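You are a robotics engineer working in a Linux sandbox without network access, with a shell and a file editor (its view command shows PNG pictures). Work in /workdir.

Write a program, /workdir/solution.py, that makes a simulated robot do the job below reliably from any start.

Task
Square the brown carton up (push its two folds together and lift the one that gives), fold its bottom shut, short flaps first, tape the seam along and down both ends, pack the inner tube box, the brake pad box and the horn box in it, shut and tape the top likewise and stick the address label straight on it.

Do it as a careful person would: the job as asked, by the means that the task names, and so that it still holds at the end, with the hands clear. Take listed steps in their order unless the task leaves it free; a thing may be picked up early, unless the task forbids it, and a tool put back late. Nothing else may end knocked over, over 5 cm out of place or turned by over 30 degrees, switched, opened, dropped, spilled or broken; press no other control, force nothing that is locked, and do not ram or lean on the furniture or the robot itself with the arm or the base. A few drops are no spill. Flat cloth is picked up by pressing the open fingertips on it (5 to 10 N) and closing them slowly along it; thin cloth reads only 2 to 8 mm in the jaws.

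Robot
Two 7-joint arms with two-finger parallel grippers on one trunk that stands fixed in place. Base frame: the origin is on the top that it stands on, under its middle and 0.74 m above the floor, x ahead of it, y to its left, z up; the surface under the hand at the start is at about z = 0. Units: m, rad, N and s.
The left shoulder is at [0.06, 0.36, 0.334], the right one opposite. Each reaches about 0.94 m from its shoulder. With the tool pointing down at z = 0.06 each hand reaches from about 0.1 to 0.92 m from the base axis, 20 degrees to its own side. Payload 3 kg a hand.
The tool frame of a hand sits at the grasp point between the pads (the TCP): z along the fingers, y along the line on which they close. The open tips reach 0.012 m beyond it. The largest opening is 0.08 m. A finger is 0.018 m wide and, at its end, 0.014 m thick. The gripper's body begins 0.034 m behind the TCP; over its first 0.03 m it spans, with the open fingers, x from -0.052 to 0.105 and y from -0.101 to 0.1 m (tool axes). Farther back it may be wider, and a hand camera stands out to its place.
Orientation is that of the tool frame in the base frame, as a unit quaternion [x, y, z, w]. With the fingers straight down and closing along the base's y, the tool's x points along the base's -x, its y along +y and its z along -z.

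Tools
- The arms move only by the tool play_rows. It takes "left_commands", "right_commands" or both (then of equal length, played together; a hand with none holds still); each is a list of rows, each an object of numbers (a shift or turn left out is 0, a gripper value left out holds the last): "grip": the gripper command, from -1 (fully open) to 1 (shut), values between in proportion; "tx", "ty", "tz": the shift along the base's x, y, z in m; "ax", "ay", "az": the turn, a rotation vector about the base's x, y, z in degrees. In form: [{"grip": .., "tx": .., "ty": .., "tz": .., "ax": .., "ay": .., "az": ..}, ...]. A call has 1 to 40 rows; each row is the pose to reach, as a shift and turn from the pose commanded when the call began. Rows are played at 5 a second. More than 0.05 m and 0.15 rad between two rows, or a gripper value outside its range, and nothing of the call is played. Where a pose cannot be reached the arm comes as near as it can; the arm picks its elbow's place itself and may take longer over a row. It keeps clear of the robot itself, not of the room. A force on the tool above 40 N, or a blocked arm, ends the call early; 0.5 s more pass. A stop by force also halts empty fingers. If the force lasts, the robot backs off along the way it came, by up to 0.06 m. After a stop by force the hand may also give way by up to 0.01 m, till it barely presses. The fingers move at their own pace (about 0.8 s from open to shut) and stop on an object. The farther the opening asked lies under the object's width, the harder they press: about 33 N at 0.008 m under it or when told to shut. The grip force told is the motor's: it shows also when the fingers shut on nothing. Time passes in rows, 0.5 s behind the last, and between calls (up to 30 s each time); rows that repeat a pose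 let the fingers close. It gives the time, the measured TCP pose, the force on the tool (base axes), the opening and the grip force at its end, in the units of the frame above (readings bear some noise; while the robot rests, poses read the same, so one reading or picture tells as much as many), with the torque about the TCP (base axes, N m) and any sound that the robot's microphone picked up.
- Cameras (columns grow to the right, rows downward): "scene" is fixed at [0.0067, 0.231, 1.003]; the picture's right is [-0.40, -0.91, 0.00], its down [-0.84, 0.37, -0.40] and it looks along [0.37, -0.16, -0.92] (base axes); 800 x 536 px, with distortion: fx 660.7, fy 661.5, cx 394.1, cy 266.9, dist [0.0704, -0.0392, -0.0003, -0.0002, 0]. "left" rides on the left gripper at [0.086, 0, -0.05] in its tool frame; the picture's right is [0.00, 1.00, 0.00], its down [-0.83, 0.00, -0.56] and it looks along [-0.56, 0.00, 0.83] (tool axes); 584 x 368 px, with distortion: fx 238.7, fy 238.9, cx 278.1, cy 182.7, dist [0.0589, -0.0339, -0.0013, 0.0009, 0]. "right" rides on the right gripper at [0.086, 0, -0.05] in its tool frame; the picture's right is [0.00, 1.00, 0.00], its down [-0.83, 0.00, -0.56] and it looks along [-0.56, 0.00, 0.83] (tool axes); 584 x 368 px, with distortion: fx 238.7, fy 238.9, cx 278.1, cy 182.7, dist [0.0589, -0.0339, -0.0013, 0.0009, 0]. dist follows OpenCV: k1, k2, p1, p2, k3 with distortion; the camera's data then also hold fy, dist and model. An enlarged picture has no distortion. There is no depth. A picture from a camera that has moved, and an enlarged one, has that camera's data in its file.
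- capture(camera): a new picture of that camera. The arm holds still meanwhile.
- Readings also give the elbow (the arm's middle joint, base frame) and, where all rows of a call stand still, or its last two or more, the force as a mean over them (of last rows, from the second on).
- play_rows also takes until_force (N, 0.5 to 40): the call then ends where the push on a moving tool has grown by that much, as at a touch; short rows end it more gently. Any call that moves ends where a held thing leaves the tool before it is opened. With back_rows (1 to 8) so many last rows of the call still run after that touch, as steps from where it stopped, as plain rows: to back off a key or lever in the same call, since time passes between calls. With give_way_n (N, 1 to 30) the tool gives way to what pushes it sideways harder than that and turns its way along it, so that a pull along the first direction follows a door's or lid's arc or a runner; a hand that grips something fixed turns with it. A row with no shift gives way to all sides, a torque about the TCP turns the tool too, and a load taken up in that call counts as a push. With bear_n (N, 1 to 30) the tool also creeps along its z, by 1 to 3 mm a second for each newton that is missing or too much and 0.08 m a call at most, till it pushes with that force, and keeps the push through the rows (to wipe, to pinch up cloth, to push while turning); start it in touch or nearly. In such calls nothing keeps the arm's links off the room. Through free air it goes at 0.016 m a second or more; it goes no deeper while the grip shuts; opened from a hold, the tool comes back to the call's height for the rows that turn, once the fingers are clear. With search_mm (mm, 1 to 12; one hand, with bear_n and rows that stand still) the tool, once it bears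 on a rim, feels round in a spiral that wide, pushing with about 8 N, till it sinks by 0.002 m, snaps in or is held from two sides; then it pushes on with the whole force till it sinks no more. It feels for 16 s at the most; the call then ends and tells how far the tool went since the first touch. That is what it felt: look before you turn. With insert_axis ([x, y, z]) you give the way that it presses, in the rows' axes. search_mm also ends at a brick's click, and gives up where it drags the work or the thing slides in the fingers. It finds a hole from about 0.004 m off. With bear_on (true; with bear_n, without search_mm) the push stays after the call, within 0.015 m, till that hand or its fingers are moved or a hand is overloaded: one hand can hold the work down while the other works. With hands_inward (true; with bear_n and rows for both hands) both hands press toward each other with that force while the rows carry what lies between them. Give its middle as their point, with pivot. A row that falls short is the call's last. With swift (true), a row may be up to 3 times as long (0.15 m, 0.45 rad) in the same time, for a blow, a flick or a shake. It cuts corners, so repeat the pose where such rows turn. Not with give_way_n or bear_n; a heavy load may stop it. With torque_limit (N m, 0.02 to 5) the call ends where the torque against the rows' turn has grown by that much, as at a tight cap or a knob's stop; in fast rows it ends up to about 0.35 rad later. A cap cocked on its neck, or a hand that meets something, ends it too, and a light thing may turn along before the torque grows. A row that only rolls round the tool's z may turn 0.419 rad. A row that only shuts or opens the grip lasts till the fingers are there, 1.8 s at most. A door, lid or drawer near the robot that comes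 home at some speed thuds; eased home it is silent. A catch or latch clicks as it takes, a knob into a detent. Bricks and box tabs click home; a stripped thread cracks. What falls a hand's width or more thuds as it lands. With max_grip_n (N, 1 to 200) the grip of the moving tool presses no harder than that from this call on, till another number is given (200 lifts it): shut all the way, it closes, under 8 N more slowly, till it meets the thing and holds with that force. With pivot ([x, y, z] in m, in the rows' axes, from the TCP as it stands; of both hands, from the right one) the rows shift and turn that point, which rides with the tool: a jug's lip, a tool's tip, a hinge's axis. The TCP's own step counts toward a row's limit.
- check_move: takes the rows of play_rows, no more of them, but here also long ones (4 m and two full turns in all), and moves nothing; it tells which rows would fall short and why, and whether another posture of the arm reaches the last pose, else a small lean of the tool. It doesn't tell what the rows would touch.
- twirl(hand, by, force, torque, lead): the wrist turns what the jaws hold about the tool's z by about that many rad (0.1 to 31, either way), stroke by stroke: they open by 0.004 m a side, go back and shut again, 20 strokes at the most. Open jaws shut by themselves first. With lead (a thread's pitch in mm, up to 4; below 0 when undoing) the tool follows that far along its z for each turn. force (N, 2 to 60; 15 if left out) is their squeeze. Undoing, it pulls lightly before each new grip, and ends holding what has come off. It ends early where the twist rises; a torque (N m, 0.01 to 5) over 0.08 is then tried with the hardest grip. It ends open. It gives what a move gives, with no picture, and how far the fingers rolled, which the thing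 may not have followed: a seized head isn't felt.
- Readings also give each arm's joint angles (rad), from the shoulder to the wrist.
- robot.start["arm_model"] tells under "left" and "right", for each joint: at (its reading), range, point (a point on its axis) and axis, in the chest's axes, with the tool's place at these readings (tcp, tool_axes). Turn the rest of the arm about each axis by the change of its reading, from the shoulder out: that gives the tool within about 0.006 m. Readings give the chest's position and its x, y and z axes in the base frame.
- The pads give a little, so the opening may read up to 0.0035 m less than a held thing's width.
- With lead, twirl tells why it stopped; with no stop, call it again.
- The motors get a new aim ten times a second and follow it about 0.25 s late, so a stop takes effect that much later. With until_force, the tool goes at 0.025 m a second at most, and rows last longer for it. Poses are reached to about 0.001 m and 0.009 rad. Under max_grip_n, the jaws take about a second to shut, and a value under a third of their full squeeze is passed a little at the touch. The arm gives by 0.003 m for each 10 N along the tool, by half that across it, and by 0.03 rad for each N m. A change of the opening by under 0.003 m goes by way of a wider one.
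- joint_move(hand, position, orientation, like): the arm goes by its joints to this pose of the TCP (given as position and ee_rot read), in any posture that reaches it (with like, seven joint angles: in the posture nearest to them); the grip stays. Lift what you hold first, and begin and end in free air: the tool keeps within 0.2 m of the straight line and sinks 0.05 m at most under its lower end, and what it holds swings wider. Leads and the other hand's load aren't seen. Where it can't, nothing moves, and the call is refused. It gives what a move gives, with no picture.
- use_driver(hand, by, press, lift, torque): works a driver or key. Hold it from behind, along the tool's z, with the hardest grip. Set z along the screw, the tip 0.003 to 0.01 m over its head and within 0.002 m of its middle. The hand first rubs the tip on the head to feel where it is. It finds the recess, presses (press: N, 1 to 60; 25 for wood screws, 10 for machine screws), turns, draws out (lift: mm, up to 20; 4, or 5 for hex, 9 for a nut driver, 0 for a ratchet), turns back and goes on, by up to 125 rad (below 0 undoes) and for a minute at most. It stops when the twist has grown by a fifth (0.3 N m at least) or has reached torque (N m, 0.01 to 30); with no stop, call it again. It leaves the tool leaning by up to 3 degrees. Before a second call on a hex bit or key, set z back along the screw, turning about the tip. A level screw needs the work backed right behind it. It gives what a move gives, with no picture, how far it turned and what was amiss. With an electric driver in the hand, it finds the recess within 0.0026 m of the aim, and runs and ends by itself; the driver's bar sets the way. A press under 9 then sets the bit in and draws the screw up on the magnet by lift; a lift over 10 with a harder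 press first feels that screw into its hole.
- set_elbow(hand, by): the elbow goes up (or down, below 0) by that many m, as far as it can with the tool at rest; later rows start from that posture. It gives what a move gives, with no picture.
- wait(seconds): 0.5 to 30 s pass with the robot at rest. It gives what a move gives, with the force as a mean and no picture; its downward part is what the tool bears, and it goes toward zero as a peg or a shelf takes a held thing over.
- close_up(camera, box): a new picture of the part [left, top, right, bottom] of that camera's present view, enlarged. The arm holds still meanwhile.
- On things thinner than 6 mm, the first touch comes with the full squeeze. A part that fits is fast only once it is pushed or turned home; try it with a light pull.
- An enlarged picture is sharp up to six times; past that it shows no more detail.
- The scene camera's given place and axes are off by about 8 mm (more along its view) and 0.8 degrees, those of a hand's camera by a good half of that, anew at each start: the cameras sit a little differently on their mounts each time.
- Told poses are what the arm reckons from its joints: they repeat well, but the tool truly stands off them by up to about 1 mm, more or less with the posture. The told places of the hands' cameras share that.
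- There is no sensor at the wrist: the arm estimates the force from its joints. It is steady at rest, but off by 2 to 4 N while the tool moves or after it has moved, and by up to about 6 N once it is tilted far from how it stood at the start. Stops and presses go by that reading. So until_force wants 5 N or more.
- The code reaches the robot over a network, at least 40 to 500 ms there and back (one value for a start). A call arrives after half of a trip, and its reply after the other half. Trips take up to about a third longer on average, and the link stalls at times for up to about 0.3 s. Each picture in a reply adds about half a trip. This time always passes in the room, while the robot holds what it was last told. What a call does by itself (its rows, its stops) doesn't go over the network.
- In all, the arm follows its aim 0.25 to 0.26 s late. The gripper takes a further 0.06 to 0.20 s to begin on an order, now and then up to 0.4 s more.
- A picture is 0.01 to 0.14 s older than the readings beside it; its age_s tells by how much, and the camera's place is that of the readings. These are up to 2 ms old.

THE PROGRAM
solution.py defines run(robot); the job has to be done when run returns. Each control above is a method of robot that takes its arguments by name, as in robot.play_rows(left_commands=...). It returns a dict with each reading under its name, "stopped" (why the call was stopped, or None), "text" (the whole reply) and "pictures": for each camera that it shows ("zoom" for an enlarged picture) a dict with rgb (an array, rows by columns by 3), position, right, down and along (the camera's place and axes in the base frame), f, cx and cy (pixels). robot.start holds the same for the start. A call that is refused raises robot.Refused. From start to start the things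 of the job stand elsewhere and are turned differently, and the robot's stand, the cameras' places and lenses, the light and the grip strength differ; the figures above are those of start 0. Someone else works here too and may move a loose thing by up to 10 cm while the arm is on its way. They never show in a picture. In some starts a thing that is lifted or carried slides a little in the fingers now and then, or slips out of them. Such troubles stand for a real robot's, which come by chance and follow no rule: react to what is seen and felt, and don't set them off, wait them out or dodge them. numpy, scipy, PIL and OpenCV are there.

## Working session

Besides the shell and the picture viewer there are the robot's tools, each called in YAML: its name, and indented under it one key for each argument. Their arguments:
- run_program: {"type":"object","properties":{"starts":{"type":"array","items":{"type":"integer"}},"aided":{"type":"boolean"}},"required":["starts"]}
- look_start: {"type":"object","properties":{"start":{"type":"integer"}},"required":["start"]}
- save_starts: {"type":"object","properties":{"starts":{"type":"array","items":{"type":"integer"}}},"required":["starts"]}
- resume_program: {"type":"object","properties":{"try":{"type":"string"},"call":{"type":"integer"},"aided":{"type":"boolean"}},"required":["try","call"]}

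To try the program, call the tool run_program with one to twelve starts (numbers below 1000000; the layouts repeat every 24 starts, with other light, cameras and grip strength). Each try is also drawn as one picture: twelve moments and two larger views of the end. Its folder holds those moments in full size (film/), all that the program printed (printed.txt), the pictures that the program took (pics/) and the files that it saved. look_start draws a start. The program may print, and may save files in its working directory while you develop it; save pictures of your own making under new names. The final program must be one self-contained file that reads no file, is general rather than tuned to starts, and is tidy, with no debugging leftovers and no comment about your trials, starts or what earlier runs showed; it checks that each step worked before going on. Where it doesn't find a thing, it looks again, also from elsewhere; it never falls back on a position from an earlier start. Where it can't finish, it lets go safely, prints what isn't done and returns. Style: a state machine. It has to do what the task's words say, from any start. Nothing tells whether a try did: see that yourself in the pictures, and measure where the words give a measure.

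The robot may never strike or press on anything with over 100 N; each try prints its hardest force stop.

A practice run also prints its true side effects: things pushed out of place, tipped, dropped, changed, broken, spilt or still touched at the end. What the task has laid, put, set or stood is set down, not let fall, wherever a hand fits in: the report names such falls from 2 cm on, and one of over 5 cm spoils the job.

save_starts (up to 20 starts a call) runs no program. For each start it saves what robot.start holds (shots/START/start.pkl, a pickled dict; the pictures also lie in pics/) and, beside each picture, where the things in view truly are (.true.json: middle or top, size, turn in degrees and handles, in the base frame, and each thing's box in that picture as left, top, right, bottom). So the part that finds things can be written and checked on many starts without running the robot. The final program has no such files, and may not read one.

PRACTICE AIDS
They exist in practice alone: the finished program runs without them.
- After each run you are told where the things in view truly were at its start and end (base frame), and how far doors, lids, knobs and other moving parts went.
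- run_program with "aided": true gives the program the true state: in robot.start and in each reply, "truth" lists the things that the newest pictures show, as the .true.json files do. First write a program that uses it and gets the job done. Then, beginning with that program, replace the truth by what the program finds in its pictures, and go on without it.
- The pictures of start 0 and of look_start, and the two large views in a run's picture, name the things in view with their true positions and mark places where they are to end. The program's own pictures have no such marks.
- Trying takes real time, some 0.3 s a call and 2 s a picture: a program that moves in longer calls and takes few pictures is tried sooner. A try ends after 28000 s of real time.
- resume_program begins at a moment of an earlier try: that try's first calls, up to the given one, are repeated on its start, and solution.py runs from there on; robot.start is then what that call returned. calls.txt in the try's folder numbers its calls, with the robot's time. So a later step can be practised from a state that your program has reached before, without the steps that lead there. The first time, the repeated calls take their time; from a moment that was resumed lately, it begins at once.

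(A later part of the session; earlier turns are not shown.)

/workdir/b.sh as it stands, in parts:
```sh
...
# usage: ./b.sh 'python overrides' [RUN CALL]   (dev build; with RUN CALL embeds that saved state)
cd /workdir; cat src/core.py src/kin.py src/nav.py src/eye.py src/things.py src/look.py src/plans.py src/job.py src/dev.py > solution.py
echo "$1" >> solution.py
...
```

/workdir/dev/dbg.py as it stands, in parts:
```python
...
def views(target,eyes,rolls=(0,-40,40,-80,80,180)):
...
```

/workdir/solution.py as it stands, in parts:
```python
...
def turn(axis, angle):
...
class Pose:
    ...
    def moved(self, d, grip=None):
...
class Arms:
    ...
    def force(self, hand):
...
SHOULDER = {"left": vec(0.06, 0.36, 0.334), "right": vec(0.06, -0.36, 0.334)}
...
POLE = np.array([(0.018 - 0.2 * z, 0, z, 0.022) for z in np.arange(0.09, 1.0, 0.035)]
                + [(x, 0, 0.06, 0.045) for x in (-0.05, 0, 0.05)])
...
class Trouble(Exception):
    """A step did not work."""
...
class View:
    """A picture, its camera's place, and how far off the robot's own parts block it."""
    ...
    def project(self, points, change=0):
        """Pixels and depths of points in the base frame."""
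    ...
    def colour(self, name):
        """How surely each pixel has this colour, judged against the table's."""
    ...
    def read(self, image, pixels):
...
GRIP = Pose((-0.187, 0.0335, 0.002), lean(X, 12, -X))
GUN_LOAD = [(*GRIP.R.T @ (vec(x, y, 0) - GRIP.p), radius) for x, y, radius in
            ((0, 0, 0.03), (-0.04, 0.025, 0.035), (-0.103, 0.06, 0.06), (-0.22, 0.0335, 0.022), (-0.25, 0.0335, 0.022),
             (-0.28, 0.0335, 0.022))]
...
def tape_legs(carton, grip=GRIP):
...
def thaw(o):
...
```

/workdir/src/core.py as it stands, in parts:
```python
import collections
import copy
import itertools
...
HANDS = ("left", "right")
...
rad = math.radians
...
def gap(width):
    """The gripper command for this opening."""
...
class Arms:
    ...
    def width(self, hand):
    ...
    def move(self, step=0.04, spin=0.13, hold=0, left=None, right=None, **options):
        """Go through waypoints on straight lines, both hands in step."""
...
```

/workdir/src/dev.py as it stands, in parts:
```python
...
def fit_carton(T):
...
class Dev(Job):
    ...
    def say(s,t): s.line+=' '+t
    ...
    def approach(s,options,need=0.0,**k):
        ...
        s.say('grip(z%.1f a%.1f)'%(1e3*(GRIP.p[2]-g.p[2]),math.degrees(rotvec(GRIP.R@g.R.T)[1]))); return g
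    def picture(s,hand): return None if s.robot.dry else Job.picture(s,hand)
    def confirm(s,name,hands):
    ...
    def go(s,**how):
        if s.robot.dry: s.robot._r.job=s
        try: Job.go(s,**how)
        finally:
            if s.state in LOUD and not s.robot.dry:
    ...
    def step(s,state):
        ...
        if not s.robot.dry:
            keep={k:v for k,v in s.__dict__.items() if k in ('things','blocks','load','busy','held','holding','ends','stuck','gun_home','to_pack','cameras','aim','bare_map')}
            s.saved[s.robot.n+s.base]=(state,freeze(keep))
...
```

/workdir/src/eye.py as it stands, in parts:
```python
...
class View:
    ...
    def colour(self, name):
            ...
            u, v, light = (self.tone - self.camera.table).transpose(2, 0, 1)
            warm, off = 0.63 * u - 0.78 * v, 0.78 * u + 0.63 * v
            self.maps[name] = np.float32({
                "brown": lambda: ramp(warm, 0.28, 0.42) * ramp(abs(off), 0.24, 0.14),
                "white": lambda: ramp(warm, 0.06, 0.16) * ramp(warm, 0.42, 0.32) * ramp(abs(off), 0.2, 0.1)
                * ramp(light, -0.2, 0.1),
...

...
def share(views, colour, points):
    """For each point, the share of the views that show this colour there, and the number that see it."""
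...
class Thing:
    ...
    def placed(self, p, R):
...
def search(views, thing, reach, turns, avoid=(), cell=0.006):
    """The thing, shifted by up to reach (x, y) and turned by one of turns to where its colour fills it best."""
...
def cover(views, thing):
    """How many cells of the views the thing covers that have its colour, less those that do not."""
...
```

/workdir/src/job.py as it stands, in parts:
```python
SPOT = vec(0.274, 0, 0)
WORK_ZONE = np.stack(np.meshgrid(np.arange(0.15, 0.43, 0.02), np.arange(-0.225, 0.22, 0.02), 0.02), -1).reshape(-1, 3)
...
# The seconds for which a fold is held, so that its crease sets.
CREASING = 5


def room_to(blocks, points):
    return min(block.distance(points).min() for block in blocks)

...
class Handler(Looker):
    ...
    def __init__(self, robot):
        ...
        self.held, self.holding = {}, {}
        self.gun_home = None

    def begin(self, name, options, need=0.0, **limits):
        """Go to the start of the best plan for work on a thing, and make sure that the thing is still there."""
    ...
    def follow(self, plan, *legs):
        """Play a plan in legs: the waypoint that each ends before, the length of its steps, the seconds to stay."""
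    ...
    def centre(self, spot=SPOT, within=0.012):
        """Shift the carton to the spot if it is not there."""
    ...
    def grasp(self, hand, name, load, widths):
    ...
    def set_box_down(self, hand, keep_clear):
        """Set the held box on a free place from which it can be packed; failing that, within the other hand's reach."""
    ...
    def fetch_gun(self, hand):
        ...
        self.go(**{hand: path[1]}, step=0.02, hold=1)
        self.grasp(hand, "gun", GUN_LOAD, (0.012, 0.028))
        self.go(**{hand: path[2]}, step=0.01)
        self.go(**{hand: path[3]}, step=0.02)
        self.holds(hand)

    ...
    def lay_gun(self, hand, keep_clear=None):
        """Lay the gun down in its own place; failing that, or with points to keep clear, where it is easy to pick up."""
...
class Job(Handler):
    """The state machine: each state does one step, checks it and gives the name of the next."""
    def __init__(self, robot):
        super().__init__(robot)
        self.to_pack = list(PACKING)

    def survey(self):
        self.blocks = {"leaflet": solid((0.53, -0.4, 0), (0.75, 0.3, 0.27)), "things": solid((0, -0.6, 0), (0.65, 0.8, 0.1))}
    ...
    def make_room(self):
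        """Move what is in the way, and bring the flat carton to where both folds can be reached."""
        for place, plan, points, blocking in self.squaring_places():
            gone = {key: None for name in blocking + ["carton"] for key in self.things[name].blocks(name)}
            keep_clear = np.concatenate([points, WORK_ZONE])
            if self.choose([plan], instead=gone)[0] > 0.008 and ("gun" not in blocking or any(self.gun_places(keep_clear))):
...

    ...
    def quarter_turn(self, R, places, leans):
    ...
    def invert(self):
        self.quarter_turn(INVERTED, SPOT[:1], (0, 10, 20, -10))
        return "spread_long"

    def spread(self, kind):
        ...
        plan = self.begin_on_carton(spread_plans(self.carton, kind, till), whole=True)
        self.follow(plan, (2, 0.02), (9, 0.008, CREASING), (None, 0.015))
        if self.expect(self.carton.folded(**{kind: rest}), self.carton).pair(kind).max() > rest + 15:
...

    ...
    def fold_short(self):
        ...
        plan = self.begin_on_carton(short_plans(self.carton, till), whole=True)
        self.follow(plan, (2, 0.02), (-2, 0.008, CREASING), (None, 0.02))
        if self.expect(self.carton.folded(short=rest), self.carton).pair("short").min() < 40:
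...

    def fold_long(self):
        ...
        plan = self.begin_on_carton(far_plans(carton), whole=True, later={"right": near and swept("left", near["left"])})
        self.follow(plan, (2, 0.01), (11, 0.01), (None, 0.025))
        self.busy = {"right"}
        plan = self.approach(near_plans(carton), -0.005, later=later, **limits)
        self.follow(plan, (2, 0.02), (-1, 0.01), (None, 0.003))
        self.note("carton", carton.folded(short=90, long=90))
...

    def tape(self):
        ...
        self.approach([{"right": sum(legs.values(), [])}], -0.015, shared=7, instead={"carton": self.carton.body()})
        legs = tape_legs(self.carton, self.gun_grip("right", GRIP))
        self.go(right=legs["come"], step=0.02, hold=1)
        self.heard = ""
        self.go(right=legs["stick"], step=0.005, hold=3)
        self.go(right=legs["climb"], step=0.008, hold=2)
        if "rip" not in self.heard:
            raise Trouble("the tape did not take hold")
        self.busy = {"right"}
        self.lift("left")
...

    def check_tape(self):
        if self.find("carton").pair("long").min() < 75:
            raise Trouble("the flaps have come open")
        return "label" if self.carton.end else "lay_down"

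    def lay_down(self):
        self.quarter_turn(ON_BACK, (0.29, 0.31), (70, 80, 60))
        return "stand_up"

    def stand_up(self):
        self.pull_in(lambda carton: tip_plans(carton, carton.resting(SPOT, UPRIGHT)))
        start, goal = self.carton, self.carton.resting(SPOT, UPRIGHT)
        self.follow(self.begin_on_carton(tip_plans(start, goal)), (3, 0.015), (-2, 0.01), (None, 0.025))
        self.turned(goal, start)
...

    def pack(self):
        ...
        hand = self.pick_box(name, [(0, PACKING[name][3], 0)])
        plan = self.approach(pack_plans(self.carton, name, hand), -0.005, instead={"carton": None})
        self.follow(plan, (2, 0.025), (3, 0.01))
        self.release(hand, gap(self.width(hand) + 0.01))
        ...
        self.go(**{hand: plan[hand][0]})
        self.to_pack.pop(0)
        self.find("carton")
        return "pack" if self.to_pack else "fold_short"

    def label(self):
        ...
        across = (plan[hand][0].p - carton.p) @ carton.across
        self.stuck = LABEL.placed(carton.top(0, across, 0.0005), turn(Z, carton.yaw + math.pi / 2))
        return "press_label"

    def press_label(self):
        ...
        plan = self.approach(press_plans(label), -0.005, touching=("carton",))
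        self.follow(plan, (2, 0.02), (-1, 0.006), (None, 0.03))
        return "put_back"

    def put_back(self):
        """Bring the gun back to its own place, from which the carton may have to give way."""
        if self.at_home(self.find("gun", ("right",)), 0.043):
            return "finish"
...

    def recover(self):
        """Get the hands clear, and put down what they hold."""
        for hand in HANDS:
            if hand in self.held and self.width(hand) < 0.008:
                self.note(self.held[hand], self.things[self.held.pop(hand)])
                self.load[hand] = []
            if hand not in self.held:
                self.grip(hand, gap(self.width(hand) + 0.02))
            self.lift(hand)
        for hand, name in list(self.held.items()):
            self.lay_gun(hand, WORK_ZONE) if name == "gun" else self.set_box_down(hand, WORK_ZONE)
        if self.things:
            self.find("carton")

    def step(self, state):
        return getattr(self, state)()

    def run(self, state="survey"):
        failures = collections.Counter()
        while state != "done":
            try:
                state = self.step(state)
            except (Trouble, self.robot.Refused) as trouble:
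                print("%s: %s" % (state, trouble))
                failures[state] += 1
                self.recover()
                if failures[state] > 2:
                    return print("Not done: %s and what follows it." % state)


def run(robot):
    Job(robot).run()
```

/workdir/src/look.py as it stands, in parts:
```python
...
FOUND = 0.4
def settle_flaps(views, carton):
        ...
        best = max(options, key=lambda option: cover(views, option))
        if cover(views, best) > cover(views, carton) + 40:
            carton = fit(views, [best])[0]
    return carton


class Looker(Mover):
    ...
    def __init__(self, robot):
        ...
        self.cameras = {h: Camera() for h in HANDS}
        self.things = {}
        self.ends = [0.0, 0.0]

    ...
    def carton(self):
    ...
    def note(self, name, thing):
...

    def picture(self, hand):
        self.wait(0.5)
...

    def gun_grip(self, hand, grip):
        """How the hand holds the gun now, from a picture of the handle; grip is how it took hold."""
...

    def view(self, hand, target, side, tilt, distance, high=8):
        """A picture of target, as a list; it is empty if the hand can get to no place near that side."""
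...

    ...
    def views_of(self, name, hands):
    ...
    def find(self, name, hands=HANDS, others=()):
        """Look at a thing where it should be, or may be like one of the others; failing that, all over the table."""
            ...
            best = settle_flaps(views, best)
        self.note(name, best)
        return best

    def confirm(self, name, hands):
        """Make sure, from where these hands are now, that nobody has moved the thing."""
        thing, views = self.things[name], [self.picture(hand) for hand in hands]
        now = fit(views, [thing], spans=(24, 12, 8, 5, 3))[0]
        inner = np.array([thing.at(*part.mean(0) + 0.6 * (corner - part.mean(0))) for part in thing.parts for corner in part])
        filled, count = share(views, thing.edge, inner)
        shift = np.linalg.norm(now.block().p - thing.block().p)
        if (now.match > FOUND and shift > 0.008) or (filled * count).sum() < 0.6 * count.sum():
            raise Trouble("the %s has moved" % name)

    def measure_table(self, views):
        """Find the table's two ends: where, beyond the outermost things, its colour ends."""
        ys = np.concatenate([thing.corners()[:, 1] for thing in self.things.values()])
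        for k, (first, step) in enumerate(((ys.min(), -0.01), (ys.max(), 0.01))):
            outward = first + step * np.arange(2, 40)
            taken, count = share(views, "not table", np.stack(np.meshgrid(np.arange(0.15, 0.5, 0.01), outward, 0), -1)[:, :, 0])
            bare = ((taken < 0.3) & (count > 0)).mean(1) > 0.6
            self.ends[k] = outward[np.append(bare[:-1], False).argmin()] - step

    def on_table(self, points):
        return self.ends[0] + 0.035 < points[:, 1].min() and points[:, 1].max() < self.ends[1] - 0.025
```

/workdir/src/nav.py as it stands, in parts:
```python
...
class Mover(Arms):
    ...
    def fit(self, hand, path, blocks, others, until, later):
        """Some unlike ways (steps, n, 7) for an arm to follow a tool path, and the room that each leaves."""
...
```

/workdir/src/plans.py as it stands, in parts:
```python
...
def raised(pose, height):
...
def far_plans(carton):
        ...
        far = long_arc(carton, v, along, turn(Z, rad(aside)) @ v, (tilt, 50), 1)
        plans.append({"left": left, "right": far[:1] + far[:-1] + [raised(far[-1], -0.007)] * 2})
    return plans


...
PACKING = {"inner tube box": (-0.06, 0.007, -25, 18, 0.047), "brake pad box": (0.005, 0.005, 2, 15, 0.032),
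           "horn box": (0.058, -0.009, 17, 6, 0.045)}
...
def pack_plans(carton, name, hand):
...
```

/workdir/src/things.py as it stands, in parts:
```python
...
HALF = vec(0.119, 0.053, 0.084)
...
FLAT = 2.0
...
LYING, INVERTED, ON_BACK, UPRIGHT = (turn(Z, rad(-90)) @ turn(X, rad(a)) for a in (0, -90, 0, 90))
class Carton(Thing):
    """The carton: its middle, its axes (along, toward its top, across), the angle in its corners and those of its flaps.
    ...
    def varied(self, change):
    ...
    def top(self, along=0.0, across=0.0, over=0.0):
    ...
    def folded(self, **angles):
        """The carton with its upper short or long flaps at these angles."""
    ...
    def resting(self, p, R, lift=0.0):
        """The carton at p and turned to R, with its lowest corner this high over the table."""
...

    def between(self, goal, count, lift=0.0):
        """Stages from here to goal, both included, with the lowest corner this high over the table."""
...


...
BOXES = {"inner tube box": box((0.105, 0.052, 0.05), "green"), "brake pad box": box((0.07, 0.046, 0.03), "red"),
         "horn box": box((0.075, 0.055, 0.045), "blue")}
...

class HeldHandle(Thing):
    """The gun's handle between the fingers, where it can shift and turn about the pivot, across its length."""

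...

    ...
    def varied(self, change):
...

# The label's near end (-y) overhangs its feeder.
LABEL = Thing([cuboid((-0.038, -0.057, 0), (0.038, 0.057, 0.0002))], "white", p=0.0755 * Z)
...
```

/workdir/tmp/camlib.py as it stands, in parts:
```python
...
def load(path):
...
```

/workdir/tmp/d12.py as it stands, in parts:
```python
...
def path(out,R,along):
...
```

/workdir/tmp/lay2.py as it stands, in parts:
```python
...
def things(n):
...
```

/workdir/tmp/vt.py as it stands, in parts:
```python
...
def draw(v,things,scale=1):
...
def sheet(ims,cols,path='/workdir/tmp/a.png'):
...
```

```bash
cd /workdir && cat > tmp/v4.py <<'E'
import sys; sys.path.insert(0,'/workdir'); sys.path.insert(0,'/workdir/tmp')
import solution as S, camlib, pickle, glob, numpy as np
from solution import *
np.set_printoptions(precision=1,suppress=True,linewidth=200)
cams=thaw(pickle.load(open('runs/045_start12/states.pkl','rb'))[200][1])['cameras']; print(cams['right'].mount*1e3)
L=[e for e in pickle.load(open('runs/034_start12/log.pkl','rb')) if e[0]!='refused']
fs=[f for f in sorted(glob.glob('runs/034_start12/pics/*_right.png'))]; i=0
for n,k,r in L:
    if 'left_position' in r: last=r
    if n=='capture' and k['camera']=='right':
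        pic=camlib.load(fs[i]); i+=1; v=View(pic,cams['right'],POLE[:,:3],POLE[:,3])
        p=Pose(last['right_position'],Rot.from_quat(last['right_ee_rot']).as_matrix()); R=p.R@GRIP.R.T; o=p.p-R@GRIP.p
        red=v.colour('red'); out=[]
        for x in np.arange(-.275,-.17,.015):
            ys=np.arange(.0135,.0535,.0001); px,_=v.project(o+np.column_stack([0*ys+x,ys,0*ys+.015])@R.T); q=v.read(red,px)>.5
            c=200; a=c-np.argmin(q[c::-1]); b=c+np.argmin(q[c:]); out.append((b-a)*.1)
        print(np.array(out))
        if i==5:
            im=np.hstack([pic['rgb'][:,200:380,::-1],np.uint8(255*red[:,200:380,None]*np.ones(3))]); cv2.imwrite('tmp/a.png',cv2.resize(im,None,fx=2,fy=2))
E
python3 tmp/v4.py
```

```text
[ 1.3 -9.3  9.1 -2.4  2.9 -4.6]
[20.9 21.3 21.5 22.3 21.6 21.6 20.5 19.5]
[20.7 21.3 21.4 22.1 21.7 22.3 20.4 19.4]
[19.5 21.1 21.5 21.7 21.8 21.4 20.6 19.7]
[19.7 20.9 21.3 21.3 22.8 21.3 20.1 19.4]
[20.7 21.3 21.5 21.4 22.  21.4 20.5 19.7]
[21.  21.2 21.5 22.2 21.1 21.4 20.3 19.8]
[21.2 20.9 21.5 21.5 21.8 21.1 20.5 20.3]
[21.1 21.  21.3 21.7 22.  21.9 20.4 20.2]
```

View /workdir/tmp/a.png

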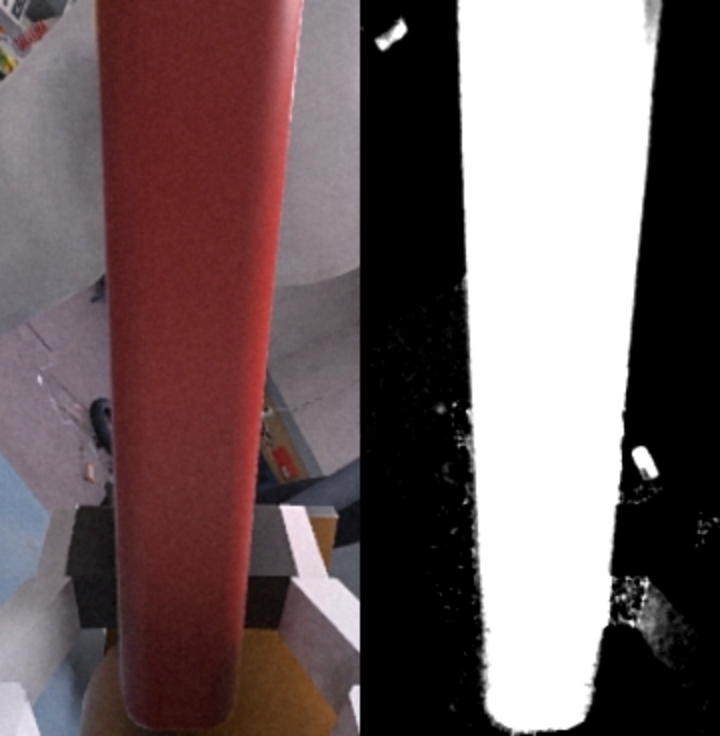

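```bash
cd /workdir && cat > tmp/ed.py <<'E'
def sub(f,a,b):
    s=open('/workdir/src/'+f).read(); assert s.count(a)==1,(f,a,s.count(a)); open('/workdir/src/'+f,'w').write(s.replace(a,b))
def cut(f,a,b,new=''):
    s=open('/workdir/src/'+f).read(); assert s.count(a)==1,(f,a,s.count(a)); i=s.index(a); j=s.index(b,i+len(a)); open('/workdir/src/'+f,'w').write(s[:i]+new+s[j:])
E
python3 - <<'E'
import sys; sys.path.insert(0,'/workdir/tmp')
from ed import *
cut('things.py','''
class HeldHandle''','''# The label's near end''')
cut('look.py','    def gun_grip','    def view(self','''    def handle_width(self, hand, grip):
        """How wide the held gun's handle looks right under the camera; it grows as the gun's head sinks."""
        view, pose = self.picture(hand), self.pose(hand)
        grid = np.stack(np.meshgrid(np.arange(-0.268, -0.24, 0.002), grip.p[1] + np.arange(-0.025, 0.025, 1e-4), 0.015), -1)
        pixels = view.project(pose.p + (grid[:, :, 0] - grip.p) @ grip.R @ pose.R.T)[0]
        red = view.read(view.colour("red"), pixels) > 0.5
        return 1e-4 * np.median(red[250:].cumprod(0).sum(0) + red[249::-1].cumprod(0).sum(0))

''')
sub('job.py','''        legs = tape_legs(self.carton, self.gun_grip("right", GRIP))
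        self.go(right=legs["come"], step=0.02, hold=1)
        self.heard = ""
        self.go(right=legs["stick"], step=0.005, hold=3)
        self.go(right=legs["climb"], step=0.008, hold=2)
        if "rip" not in self.heard:
            raise Trouble("the tape did not take hold")
''','''        droop = 0.8 * (1 - self.handle_seen / max(self.handle_width("right", GRIP), 0.001))
        if abs(droop) > 0.25:
            raise Trouble("the gun has turned in the fingers")
        grip = Pose(GRIP.p, turn(Y, -droop) @ GRIP.R)
        legs = tape_legs(self.carton, grip)
        self.go(right=legs["come"], step=0.02, hold=3)
        free, self.heard = self.force("right"), ""
        for deeper in (0, 0.002, 0.004, 0.006):
            if "rip" not in self.heard:
                self.go(right=legs["stick"][0].moved(deeper * self.carton.along), step=0.005, hold=3)
        self.go(right=legs["climb"], step=0.008, hold=3)
        if "rip" not in self.heard:
            raise Trouble("the tape did not take hold")
        grip.p[0] -= np.clip((self.force("right")[2] - free[2] - 8) / 2000, -0.004, 0.006)
        legs = tape_legs(self.carton, grip)
''')
sub('job.py','''        self.grasp(hand, "gun", GUN_LOAD, (0.012, 0.028))
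''','''        self.grasp(hand, "gun", GUN_LOAD, (0.012, 0.028))
        self.handle_seen = self.handle_width(hand, GRIP)
''')
sub('job.py','''        self.gun_home = None
''','''        self.gun_home = self.handle_seen = None
''')
cut('dev.py','    def gun_grip','    def picture(s','''    def handle_width(s,hand,grip):
        if s.robot.dry: return .0215
        w=Job.handle_width(s,hand,grip)
        q=s.robot.T['red tape gun']; p=s.pose(hand); G=p.R@GRIP.R.T; o=p.p-G@GRIP.p; c=(q['centre']-o)@G; h=(q['handles'][0]-o)@G
        s.say('hw%.1f(x%.1f z%.1f a%.1f)'%(1e3*w,1e3*(c[0]+.1415),500*(c[2]+h[2]),math.degrees((h[2]-c[2])/.093))); return w
''')
sub('dev.py','''        if s.robot.dry: s.robot._r.job=s
''','''        if s.robot.dry: s.robot._r.job=s
''')
E
grep -n "rip\|snap" tmp/dry.py tmp/d1.py | head; ./b.sh 'ONCE=True;LOUD=("fold_long","tape","lay_down","stand_up")' 045_start12 200; python3 -c "
import solution as S, numpy as np
g=S.Pose(S.GRIP.p,S.turn(S.Y,-.1)@S.GRIP.R)
R=S.GRIP.R@g.R.T  # gun axes when hand at nominal
print(R@S.X)"
```

```text
tmp/dry.py:25:        r=dict(s.start); r.update(stopped=None,text='',clock=s.t,heard='rip snap',left_wrist_force=[0,15,0],right_wrist_force=[0,-15,0])
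tmp/dry.py:43:                if 'grip' in r: s.w[h]=max((r['grip']>0.9)*(0.022 if P.p[2]>.06 or s.job.state=='tape' or min(b.distance(P.p) for b in s.job.things['gun'].blocks('gun').values())<.01 else .048),(1-r['grip'])*.04)
[ 1.  0. -0.]
```

resume_program:
  try: "045_start12"
  call: 200
  aided: true

```text
start 12: the program ran to its end; ended at 645 s after 94 calls; force stops 1, the hardest at 40 N; side effects: pc carton back bottom is still touched; pc carton front bottom is still touched; picture: runs/046_start12/film.png
truly, at the start (base frame, m): brown carton middle [0.371, 0.019, 0.002], turned -94.0 degrees; inner tube box middle [0.284, 0.276, 0.025], turned 4.0 degrees; brown carton inside top [0.327, 0.022, 0.084], turned -94.0 degrees; brake pad box middle [0.227, 0.378, 0.015], turned -121.0 degrees; horn box middle [0.392, 0.42, 0.023], turned -157.0 degrees; address label middle [0.499, 0.243, 0.075], turned -87.0 degrees; carton leaflet middle [0.634, -0.075, 0.133], turned -89.0 degrees; brown carton front top flap middle [0.462, 0.014, 0.002], turned to 0.0 degrees (shut 90.0, open 0.0); brown carton left top flap middle [0.461, 0.049, 0.008], turned to 0.0 degrees (shut 90.0, open 0.0); brown carton back top flap middle [0.452, -0.146, 0.011], turned to 0.0 degrees (shut 90.0, open 0.0); brown carton left wall middle [0.373, 0.054, 0.008], turned to 2.0 degrees (shut 90.0, open 0.0); brown carton back wall middle [0.361, -0.14, 0.011], turned to 178.0 degrees (shut 90.0, open 0.0); label feeder middle [0.525, 0.244, 0.038], turned -87.0 degrees; brown carton left bottom flap middle [0.286, 0.06, 0.008], turned to 0.0 degrees (shut 90.0, open 0.0); brown carton front bottom flap middle [0.28, 0.025, 0.002], turned to 0.0 degrees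 (shut 90.0, open 0.0); brown carton back bottom flap middle [0.27, -0.134, 0.011], turned to 0.0 degrees (shut 90.0, open 0.0)
truly, at the end (base frame, m): brown carton middle [0.333, -0.065, 0.131], turned -73.0 degrees; inner tube box middle [0.521, 0.42, 0.025], turned 90.0 degrees; brown carton inside top [0.411, -0.042, 0.176], turned -73.0 degrees; brake pad box middle [0.268, 0.499, 0.015], turned -180.0 degrees; horn box middle [0.392, 0.42, 0.023], turned -157.0 degrees; address label middle [0.499, 0.243, 0.075], turned -87.0 degrees; brown carton right bottom flap middle [0.434, -0.116, 0.178], turned to 89.7 degrees (shut 90.0, open 0.0); brown carton front bottom flap middle [0.369, -0.055, 0.199], turned to 66.1 degrees (shut 90.0, open 0.0); brown carton right wall middle [0.445, -0.155, 0.131], turned to 89.2 degrees (shut 90.0, open 0.0); brown carton back bottom flap middle [0.452, -0.032, 0.182], turned to 89.9 degrees (shut 90.0, open 0.0); brown carton left bottom flap middle [0.39, 0.03, 0.178], turned to 89.7 degrees (shut 90.0, open 0.0); brown carton back wall middle [0.491, -0.021, 0.131], turned to 90.8 degrees (shut 90.0, open 0.0); brown carton right top flap middle [0.445, -0.155, 0.044], turned to -0.0 degrees (shut 90.0, open 0.0); brown carton front top flap middle [0.333, -0.065, 0.04], turned to -0.5 degrees (shut 90.0, open 0.0); brown carton left wall middle [0.379, 0.069, 0.132], turned to 89.2 degrees (shut 90.0, open 0.0); brown carton back top flap middle [0.489, -0.021, 0.04], turned to 1.7 degrees (shut 90.0, open 0.0)
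truly, parts that move: brown carton front top flap turns from 90 (shut) to 0 (open) degrees: 0 at the start, -1.4 to 2.6 on the way, -0.5 at the end; brown carton left top flap turns from 90 (shut) to 0 (open) degrees: 0 at the start, 0 to 0 on the way, 0 at the end; brown carton back top flap turns from 90 (shut) to 0 (open) degrees: 0 at the start, 0 to 7.7 on the way, 1.7 at the end; brown carton left wall turns from 90 (shut) to 0 (open) degrees: 2 at the start, 2 to 134 on the way, 89.2 at the end; brown carton back wall turns from 90 (shut) to 0 (open) degrees: 178 at the start, 46 to 178 on the way, 90.8 at the end; brown carton left bottom flap turns from 90 (shut) to 0 (open) degrees: 0 at the start, 0 to 122.3 on the way, 89.7 at the end; brown carton front bottom flap turns from 90 (shut) to 0 (open) degrees: 0 at the start, -103 to 90.3 on the way, 66.1 at the end; brown carton back bottom flap turns from 90 (shut) to 0 (open) degrees: 0 at the start, -103 to 90.3 on the way, 89.9 at the end
  REFUSED joint_move left it found no way there; nothing moved
  REFUSED joint_move left it found no way there; nothing moved
200 fold_long: [#0 25] 
    l[-2 0 6] r[-1 -0 -1] c[277 3 131] -1 a88 [101 -60 100 -62]  
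    l[-1 -1 -0] r[-0 -2 10] c[273 4 131] 1 a88 [ 90 90 90 -59]  
    l[-1 -1 2] r[ 0 -1 11] c[273 4 131] 1 a88 [ 90 90 90 -59]  [#0 25] 
    l[-5 -1 3] c[275 4 131] 1 a88 [ 90 90 90 -65]  
    l[-5 0 4] c[295 -9 131] 14 a91 [90 90 90 85]  
    l[-4 2 12] c[295 -9 131] 14 a91 [90 90 90 90]  
    r[ 1 1 -2] c[296 -8 131] 14 a91 [90 49 90 90]  (296,-8,13 a92 m0.77) err(-0.1,0.1,1.2,-0.7 a0) fl[90 91 90 91]/[90 49 90 90]
232 tape: gun m0.88 [#0 15 |r joints 28@3/7 at gun roll 5] 
    r[0 0 1] c[296 -9 131] 14 a91 [90 49 90 90]  r-gun w21.9 hw21.2(x2.0 z0.0 a-0.2) 
    r[ 1 1 -4] c[296 -9 131] 14 a91 [90 49 90 90]  
    r[-0 -1 -5] c[296 -9 131] 14 a91 [90 49 90 90]  [#0 25] hw21.2(x2.0 z-0.4 a0.6) 
    r[-0 4 -6] c[296 -9 131] 14 a91 [90 48 90 90]  
    r[-1 9 -4] c[296 -8 131] 14 a91 [90 48 90 90] rip 
    r[-0 6 9] c[296 -9 131] 14 a91 [90 48 90 90] rip 
    r[-0 4 0] c[296 -8 131] 14 a91 [90 44 90 90] snap [#1 25] 
    l[-2 -1 7] c[307 -7 131] 15 a91 [90 75 90 90]  
    l[-3 1 7] c[309 -6 131] 15 a91 [90 90 90 90]  
    r[ 1 -1 -4] c[309 -6 131] 15 a91 [90 90 90 88]  
    r[ 1 -0 -3] c[309 -6 131] 15 a91 [90 90 90 88]  
    l[-0 -2 -0] r[ 2 5 -5] c[300 2 132] 15 a88 [89 48 89 48]  
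    r[ 1 0 -4] c[300 2 132] 15 a88 [89 nan nan nan]  put[ 30. -45.] 
    r[1 2 0] c[300 2 132] 15 a88 [89 nan nan nan] 
278 check_tape: (301,2,15 a88 m0.79) err(1.4,-0.3,0.8,-0.1 a1) fl[89 84 90 88]/[89 48 89 48]
289 lay_down: [#2 8 apart 167 arms 64 |l joints 11@21/24 |r leaflet 8@2/24]
lay_down: stopped (right hand): the force on the tool passed its limit at 40 N (the readings are from after the stop); the commanded pose is now the measured one
CRASH RuntimeError('no recovery')
```

```bash
cd /workdir && cat > tmp/vf.py <<'E'
# offline replay of recorded finds
import sys; sys.path.insert(0,'/workdir'); sys.path.insert(0,'/workdir/tmp')
import camlib, pickle, glob, os
for f in ('core','kin','nav','eye','things','look','plans','job','dev'): exec(compile(open('/workdir/src/%s.py'%f).read(),f,'exec'))
np.set_printoptions(precision=0,suppress=True,linewidth=200)
exec('def draw'+open('/workdir/tmp/vt.py').read().split('def draw')[1])
class Run:
    def __init__(s,d):
        d=glob.glob('/workdir/runs/%s*'%d)[0]; s.meta,s.finds,cams=pickle.load(open(d+'/views.pkl','rb')); s.cams=thaw(cams)
        s.files=[f for f in sorted(glob.glob(d+'/pics/*.png'),key=lambda f:int(os.path.basename(f).split('_')[0])) if '/000_' not in f and 'scene' not in f]
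        s.files=s.files[len(s.files)-len(s.meta):]
    def view(s,i):
        h,x,r=s.meta[i]; pic=camlib.load(s.files[i]); v=View(pic,s.cams[h],x,r); v.rgb=pic['rgb']; return v
    def each(s,name=None):
        for state,n,g,o,i,j,T,c in s.finds:
            if name in (None,n): yield state,n,thaw(g),[thaw(k) for k in o],[s.view(k) for k in range(i,j)],{k:t for k,t in T.items() if t.get('n',0)>=c-8}
E
cat > tmp/v5.py <<'E'
exec(open('/workdir/tmp/vf.py').read())
ims=[]
for state,n,g,o,vs,T in Run(sys.argv[1]).each('carton'):
    f=fit_carton(T); c=fit(vs,[g])[0]
    if c.match<.7: c=max([c]+[fit(vs,[search(vs,g,(.11,.11),range(-40,41,5))])[0]],key=lambda t:t.match)
    print(state,f[3][c.end],c.flaps[c.end],round(c.match,2))
    for side in (1,3):
        step=np.eye(8)[4+side]; opts=[c.varied(step*(a-c.flaps[c.end,side])) for a in (90,75,60,45,30,15,0)]
        print('  ',np.array([cover(vs,k) for k in opts])-cover(vs,c))
    ims+=[draw(v,[c]) for v in vs]
sheet(ims[:6],2)
E
python3 tmp/v5.py 046
```

```text
fold_long [90. 49. 90. 90.] [90. 91. 90. 91.] 0.77
   [   0.    4.   19.   20.  -50. -135. -313.]
   [   0.  -14.  -37.  -62.  -82. -114. -152.]
check_tape [89. 48. 89. 48.] [89. 84. 90. 88.] 0.79
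   [  -2.    9.   19.   30.  -52. -136. -290.]
   [   1.   -8.    5.   24.  -31. -258. -536.]
```

View /workdir/tmp/a.png

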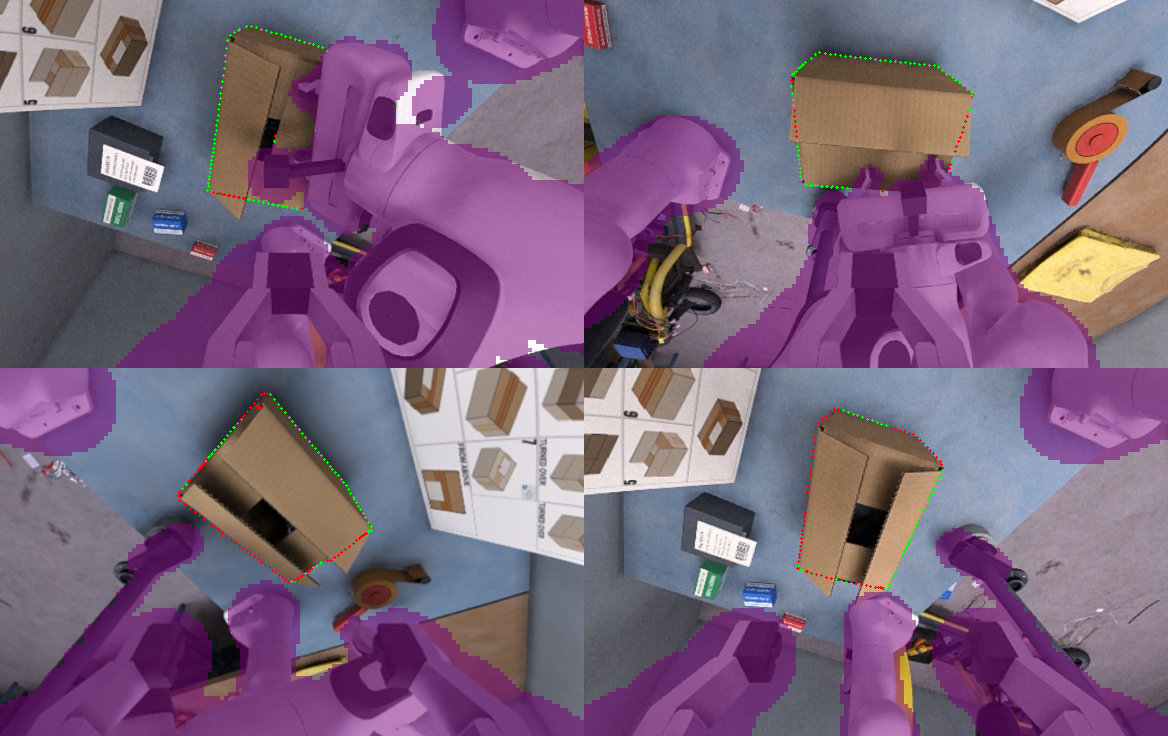

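```bash
cd /workdir && cat > tmp/v6.py <<'E'
exec(open('/workdir/tmp/vf.py').read())
np.set_printoptions(precision=2)
cams=Run('046').cams; ims=[]
L=[e for e in pickle.load(open('runs/035_start12/log.pkl','rb')) if e[0]=='capture' and e[1]['camera']!='scene']
for f,e in zip(('249_right','253_left'),L[1:]):
    pic=camlib.load('runs/035_start12/pics/%s.png'%f); v=View(pic,cams[f[4:]],POLE[:,:3],POLE[:,3]); v.rgb=pic['rgb']
    t=fit_carton({t['name']:t for t in e[2]['truth']}); c=Carton(t[0],t[1],88).folded(short=90,long=90); c=fit([v],[c])[0]
    u,w,light=(v.tone-v.camera.table).transpose(2,0,1); warm=np.float32(.63*u-.78*w); sg=1 if 'right' in f else -1
    for name,P in (('top',lambda a:[c.top(s,a) for s in np.linspace(-.1,.1,6)]),('wall',lambda a:[c.top(sg*.119,a,z) for z in np.arange(-.01,-.08,-.01)])):
        for a in (-.05,-.012,0,.012,.05): print(f,name,a,v.read(warm,v.project(np.array(P(a)))[0]))
    ims.append(cv2.cvtColor(np.uint8(np.clip(warm*200,0,255)),cv2.COLOR_GRAY2BGR))
sheet(ims,2)
E
python3 tmp/v6.py
```

```text
249_right top -0.05 [0.55 0.54 0.53 0.53 0.53 0.55]
249_right top -0.012 [0.6  0.79 0.95 1.02 1.03 1.01]
249_right top 0 [0.58 0.75 0.91 0.99 1.   1.02]
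249_right top 0.012 [0.59 0.75 0.91 0.96 1.01 1.02]
249_right top 0.05 [0.44 0.54 0.52 0.53 0.55 0.54]
249_right wall -0.05 [0.54 0.57 0.54 0.56 0.57 0.51 0.53 0.54]
249_right wall -0.012 [0.8  0.82 0.79 0.82 0.8  0.75 0.56 0.55]
249_right wall 0 [0.82 0.83 0.78 0.78 0.81 0.8  0.53 0.55]
249_right wall 0.012 [0.79 0.8  0.83 0.86 0.91 0.86 0.54 0.52]
249_right wall 0.05 [0.53 0.55 0.57 0.57 0.56 0.56 0.55 0.55]
```

```bash
cd /workdir && python3 - <<'E'
import sys; sys.path.insert(0,'/workdir/tmp')
from ed import *
sub('look.py','''        if cover(views, best) > cover(views, carton) + 40:
            carton = fit(views, [best])[0]
''','''        if cover(views, best) > cover(views, carton) + 12:
            carton = max(fit(views, [best])[0], carton, key=lambda c: c.match - 0.02 * (c is carton))
''')
sub('eye.py','''            warm, off = 0.63 * u - 0.78 * v, 0.78 * u + 0.63 * v
            self.maps[name] = np.float32({
''','''            warm, off = 0.63 * u - 0.78 * v, 0.78 * u + 0.63 * v
            self.maps[name] = np.float32({
                "warmth": lambda: warm,
''')
sub('look.py','''        self.note(name, best)
        return best
''','''        self.note(name, best)
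        self.views = views
        return best

    def taped(self, hand):
        """Whether tape, which is warmer in colour than card, covers this hand's half of the seam and the end below it."""
        carton, end = self.carton, -np.sign(SHOULDER[hand][1])
        seam = [carton.top(end * along) for along in np.linspace(0, 0.11, 8)]
        wall = [carton.top(end * HALF[0], 0, -down) for down in np.linspace(0.012, 0.032, 5)]
        for tilt in (45, 30):
            views = self.view(hand, carton.top(0.06 * end), -90 * end, tilt, 0.32)
            warmth = [share(views, "warmth", np.array(seam + wall) + across * carton.across)[0]
                      for across in (-0.055, 0.055, -0.004, 0.004)]
            covered = np.minimum(*warmth[2:]) > np.mean(warmth[:2], 0) + 0.08
            if views and min(covered[:8].mean(), covered[8:].mean()) > 0.7:
                return True
        return False

    def in_carton(self, name):
        """Whether the last views show this box's colour inside the carton."""
        carton = self.carton
        inside = np.array([carton.top(along, across, -0.055) for along in np.arange(-0.1, 0.101, 0.005)
                           for across in np.arange(-0.07, 0.071, 0.005)])
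        return max(share([view], BOXES[name].colour, inside)[0].sum() for view in self.views) > 10
''')
sub('look.py','''        self.things = {}
        self.ends''','''        self.things, self.views = {}, []
        self.ends''')
sub('look.py','''    def confirm(self''','''    def find_stuck(self, guess):
        """The label on the carton's top."""
        views = self.views_of("carton", HANDS)
        label = fit(views, [search(views, guess, (0.05, 0.05), range(-30, 31, 3))])[0]
        if label.match < FOUND:
            raise Trouble("the label is not on the carton")
        return label

    def confirm(self''')
sub('plans.py','''[raised(far[-1], -0.007)] * 2''','''[raised(far[-1], -0.012)] * 2''')
sub('job.py','''(9, 0.008, CREASING)''','''(9, 0.005, CREASING)''')
sub('job.py','''(-2, 0.008, CREASING)''','''(-2, 0.005, CREASING)''')
sub('job.py','''self.follow(plan, (2, 0.01), (11, 0.01), (None, 0.025))''','''self.follow(plan, (2, 0.01), (11, 0.004), (None, 0.025))''')
sub('job.py','''self.follow(plan, (2, 0.02), (-1, 0.01), (None, 0.003))''','''self.follow(plan, (2, 0.02), (-3, 0.004), (-1, 0.01), (None, 0.003))''')
sub('job.py','''            raise Trouble("the flaps have come open")
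''','''            raise Trouble("the flaps have come open")
        if not all(self.taped(hand) for hand in HANDS):
            raise Trouble("the tape does not cover the seam and both ends")
''')
sub('job.py','''        self.quarter_turn(INVERTED, SPOT[:1], (0, 10, 20, -10))
''','''        if not self.carton.standing:
            self.quarter_turn(INVERTED, SPOT[:1], (0, 10, 20, -10))
''')
sub('job.py','''        self.quarter_turn(ON_BACK, (0.29, 0.31), (70, 80, 60))
''','''        if self.carton.standing and not self.carton.end:
            self.centre()
            self.quarter_turn(ON_BACK, (0.29, 0.31), (70, 80, 60))
''')
sub('job.py','''    def stand_up(self):
''','''    def stand_up(self):
        if self.carton.standing:
            return "spread_long" if self.carton.end else "lay_down"
''')
sub('job.py','''both folds can be reached."""
''','''both folds can be reached."""
        if self.carton.corner > 10:
            return "square"
''')
sub('job.py','''        plan = self.approach(pack_plans(self.carton, name, hand), -0.005, instead={"carton": None})
''','''        plan = self.begin("carton", pack_plans(self.carton, name, hand), -0.005, instead={"carton": None})
''')
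sub('job.py','''        self.to_pack.pop(0)
        self.find("carton")
''','''        self.find("carton")
        if not self.in_carton(name):
            raise Trouble("the %s is not in the carton" % name)
        self.to_pack.pop(0)
''')
sub('job.py','''        self.stuck = LABEL.placed(carton.top(0, across, 0.0005), turn(Z, carton.yaw + math.pi / 2))
        return "press_label"
''','''        self.stuck = self.find_stuck(LABEL.placed(carton.top(0, across, 0.001), turn(Z, carton.yaw + math.pi / 2)))
        return "press_label"
''')
sub('job.py','''        self.follow(plan, (2, 0.02), (-1, 0.006), (None, 0.03))
        return "put_back"
''','''        self.follow(plan, (2, 0.02), (-1, 0.006), (None, 0.03))
        skew = math.degrees(self.find_stuck(label).yaw - self.find("carton").yaw) - 90
        if abs(skew) > 8:
            print("The label is %.0f degrees off straight." % abs(skew))
        return "put_back"
''')
sub('job.py','''        self.to_pack = list(PACKING)
''','''        self.to_pack = list(PACKING)
        self.stuck = None
''')
cut('job.py','''    def recover(self):''','''def run(robot)''','''    def recover(self):
        """Get the hands clear, put down what they hold, and look at the carton anew."""
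        for hand in HANDS:
            if hand in self.held and self.width(hand) < 0.008:
                name = self.held.pop(hand)
                self.note(name, self.things[name])
            if hand not in self.held:
                self.load[hand] = []
                self.grip(hand, gap(self.width(hand) + 0.02))
        self.busy = set()
        self.move(**{h: self.aim[h].moved(0.09 * Z * (self.aim[h].p[2] < 0.4)) for h in HANDS}, step=0.02)
        for hand, name in list(self.held.items()):
            if name == "gun":
                self.lay_gun(hand, WORK_ZONE)
            else:
                self.set_box_down(hand, WORK_ZONE)
        if self.things:
            self.find("carton", others=self.carton.mishaps())

    def step(self, state):
        return getattr(self, state)()

    def run(self, state="survey"):
        failures, shaken = collections.Counter(), False
        for _ in range(MOST_STEPS):
            try:
                if shaken:
                    self.recover()
                state, shaken = self.step(state), False
            except (Trouble, self.robot.Refused) as trouble:
                print("%s: %s" % (state, trouble))
                failures[state] += 1
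                if failures[state] > 3:
                    break
                state, shaken = RETRY.get(state, state), True
            if state == "done":
                return
        with contextlib.suppress(Trouble, self.robot.Refused):
            self.recover()
        print("Not done: the step %s and those after it." % state)


''')
sub('job.py','''CREASING = 5
''','''CREASING = 5
# The state to go back to when one has failed, if not the same.
RETRY = {"square": "make_room", "tape": "fold_long", "check_tape": "fold_long"}
MOST_STEPS = 70
''')
sub('core.py','import copy','import contextlib\nimport copy')
sub('things.py','''    def between(self''','''    def mishaps(self):
        """What the carton may be like after a step that went wrong."""
        if self.standing or self.corner > 78:
            return [self.resting(self.p, turn(self.along, rad(angle)) @ self.R) for angle in (90, -90)]
        return [Carton(self.p, self.R, corner) for corner in (FLAT, 20, 45, 65, 86)]

    def between(self''')
sub('dev.py','''    def picture(s,hand)''','''    def taped(s,hand): return s.robot.dry or Job.taped(s,hand)
    def in_carton(s,name): return s.robot.dry or Job.in_carton(s,name)
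    def find_stuck(s,guess):
        if s.robot.dry: return guess
        t=Job.find_stuck(s,guess); q=s.robot.T['address label']; c=s.carton
        s.say('stuck m%.2f err%s true(%.0f,%.0f,%.0f y%.0f t%s)'%(t.match,1e3*(t.p-q['centre']),*1e3*(q['centre']-c.top())@np.array([c.along,c.across,Z]).T,q['yaw']-math.degrees(c.yaw),q.get('tilt'))); return t
    def picture(s,hand)''')
sub('dev.py',"'to_pack',","'to_pack','handle_seen',")
E
./b.sh 'ONCE=True;LOUD=("fold_long","tape","lay_down","stand_up")' 045_start12 200; python3 -c "
import solution as S, numpy as np
g=S.Pose(S.GRIP.p,S.turn(S.Y,-.1)@S.GRIP.R)
R=S.GRIP.R@g.R.T  # gun axes when hand at nominal
print(100*R@S.X)"
```

```text
[100.   0. -10.]
```

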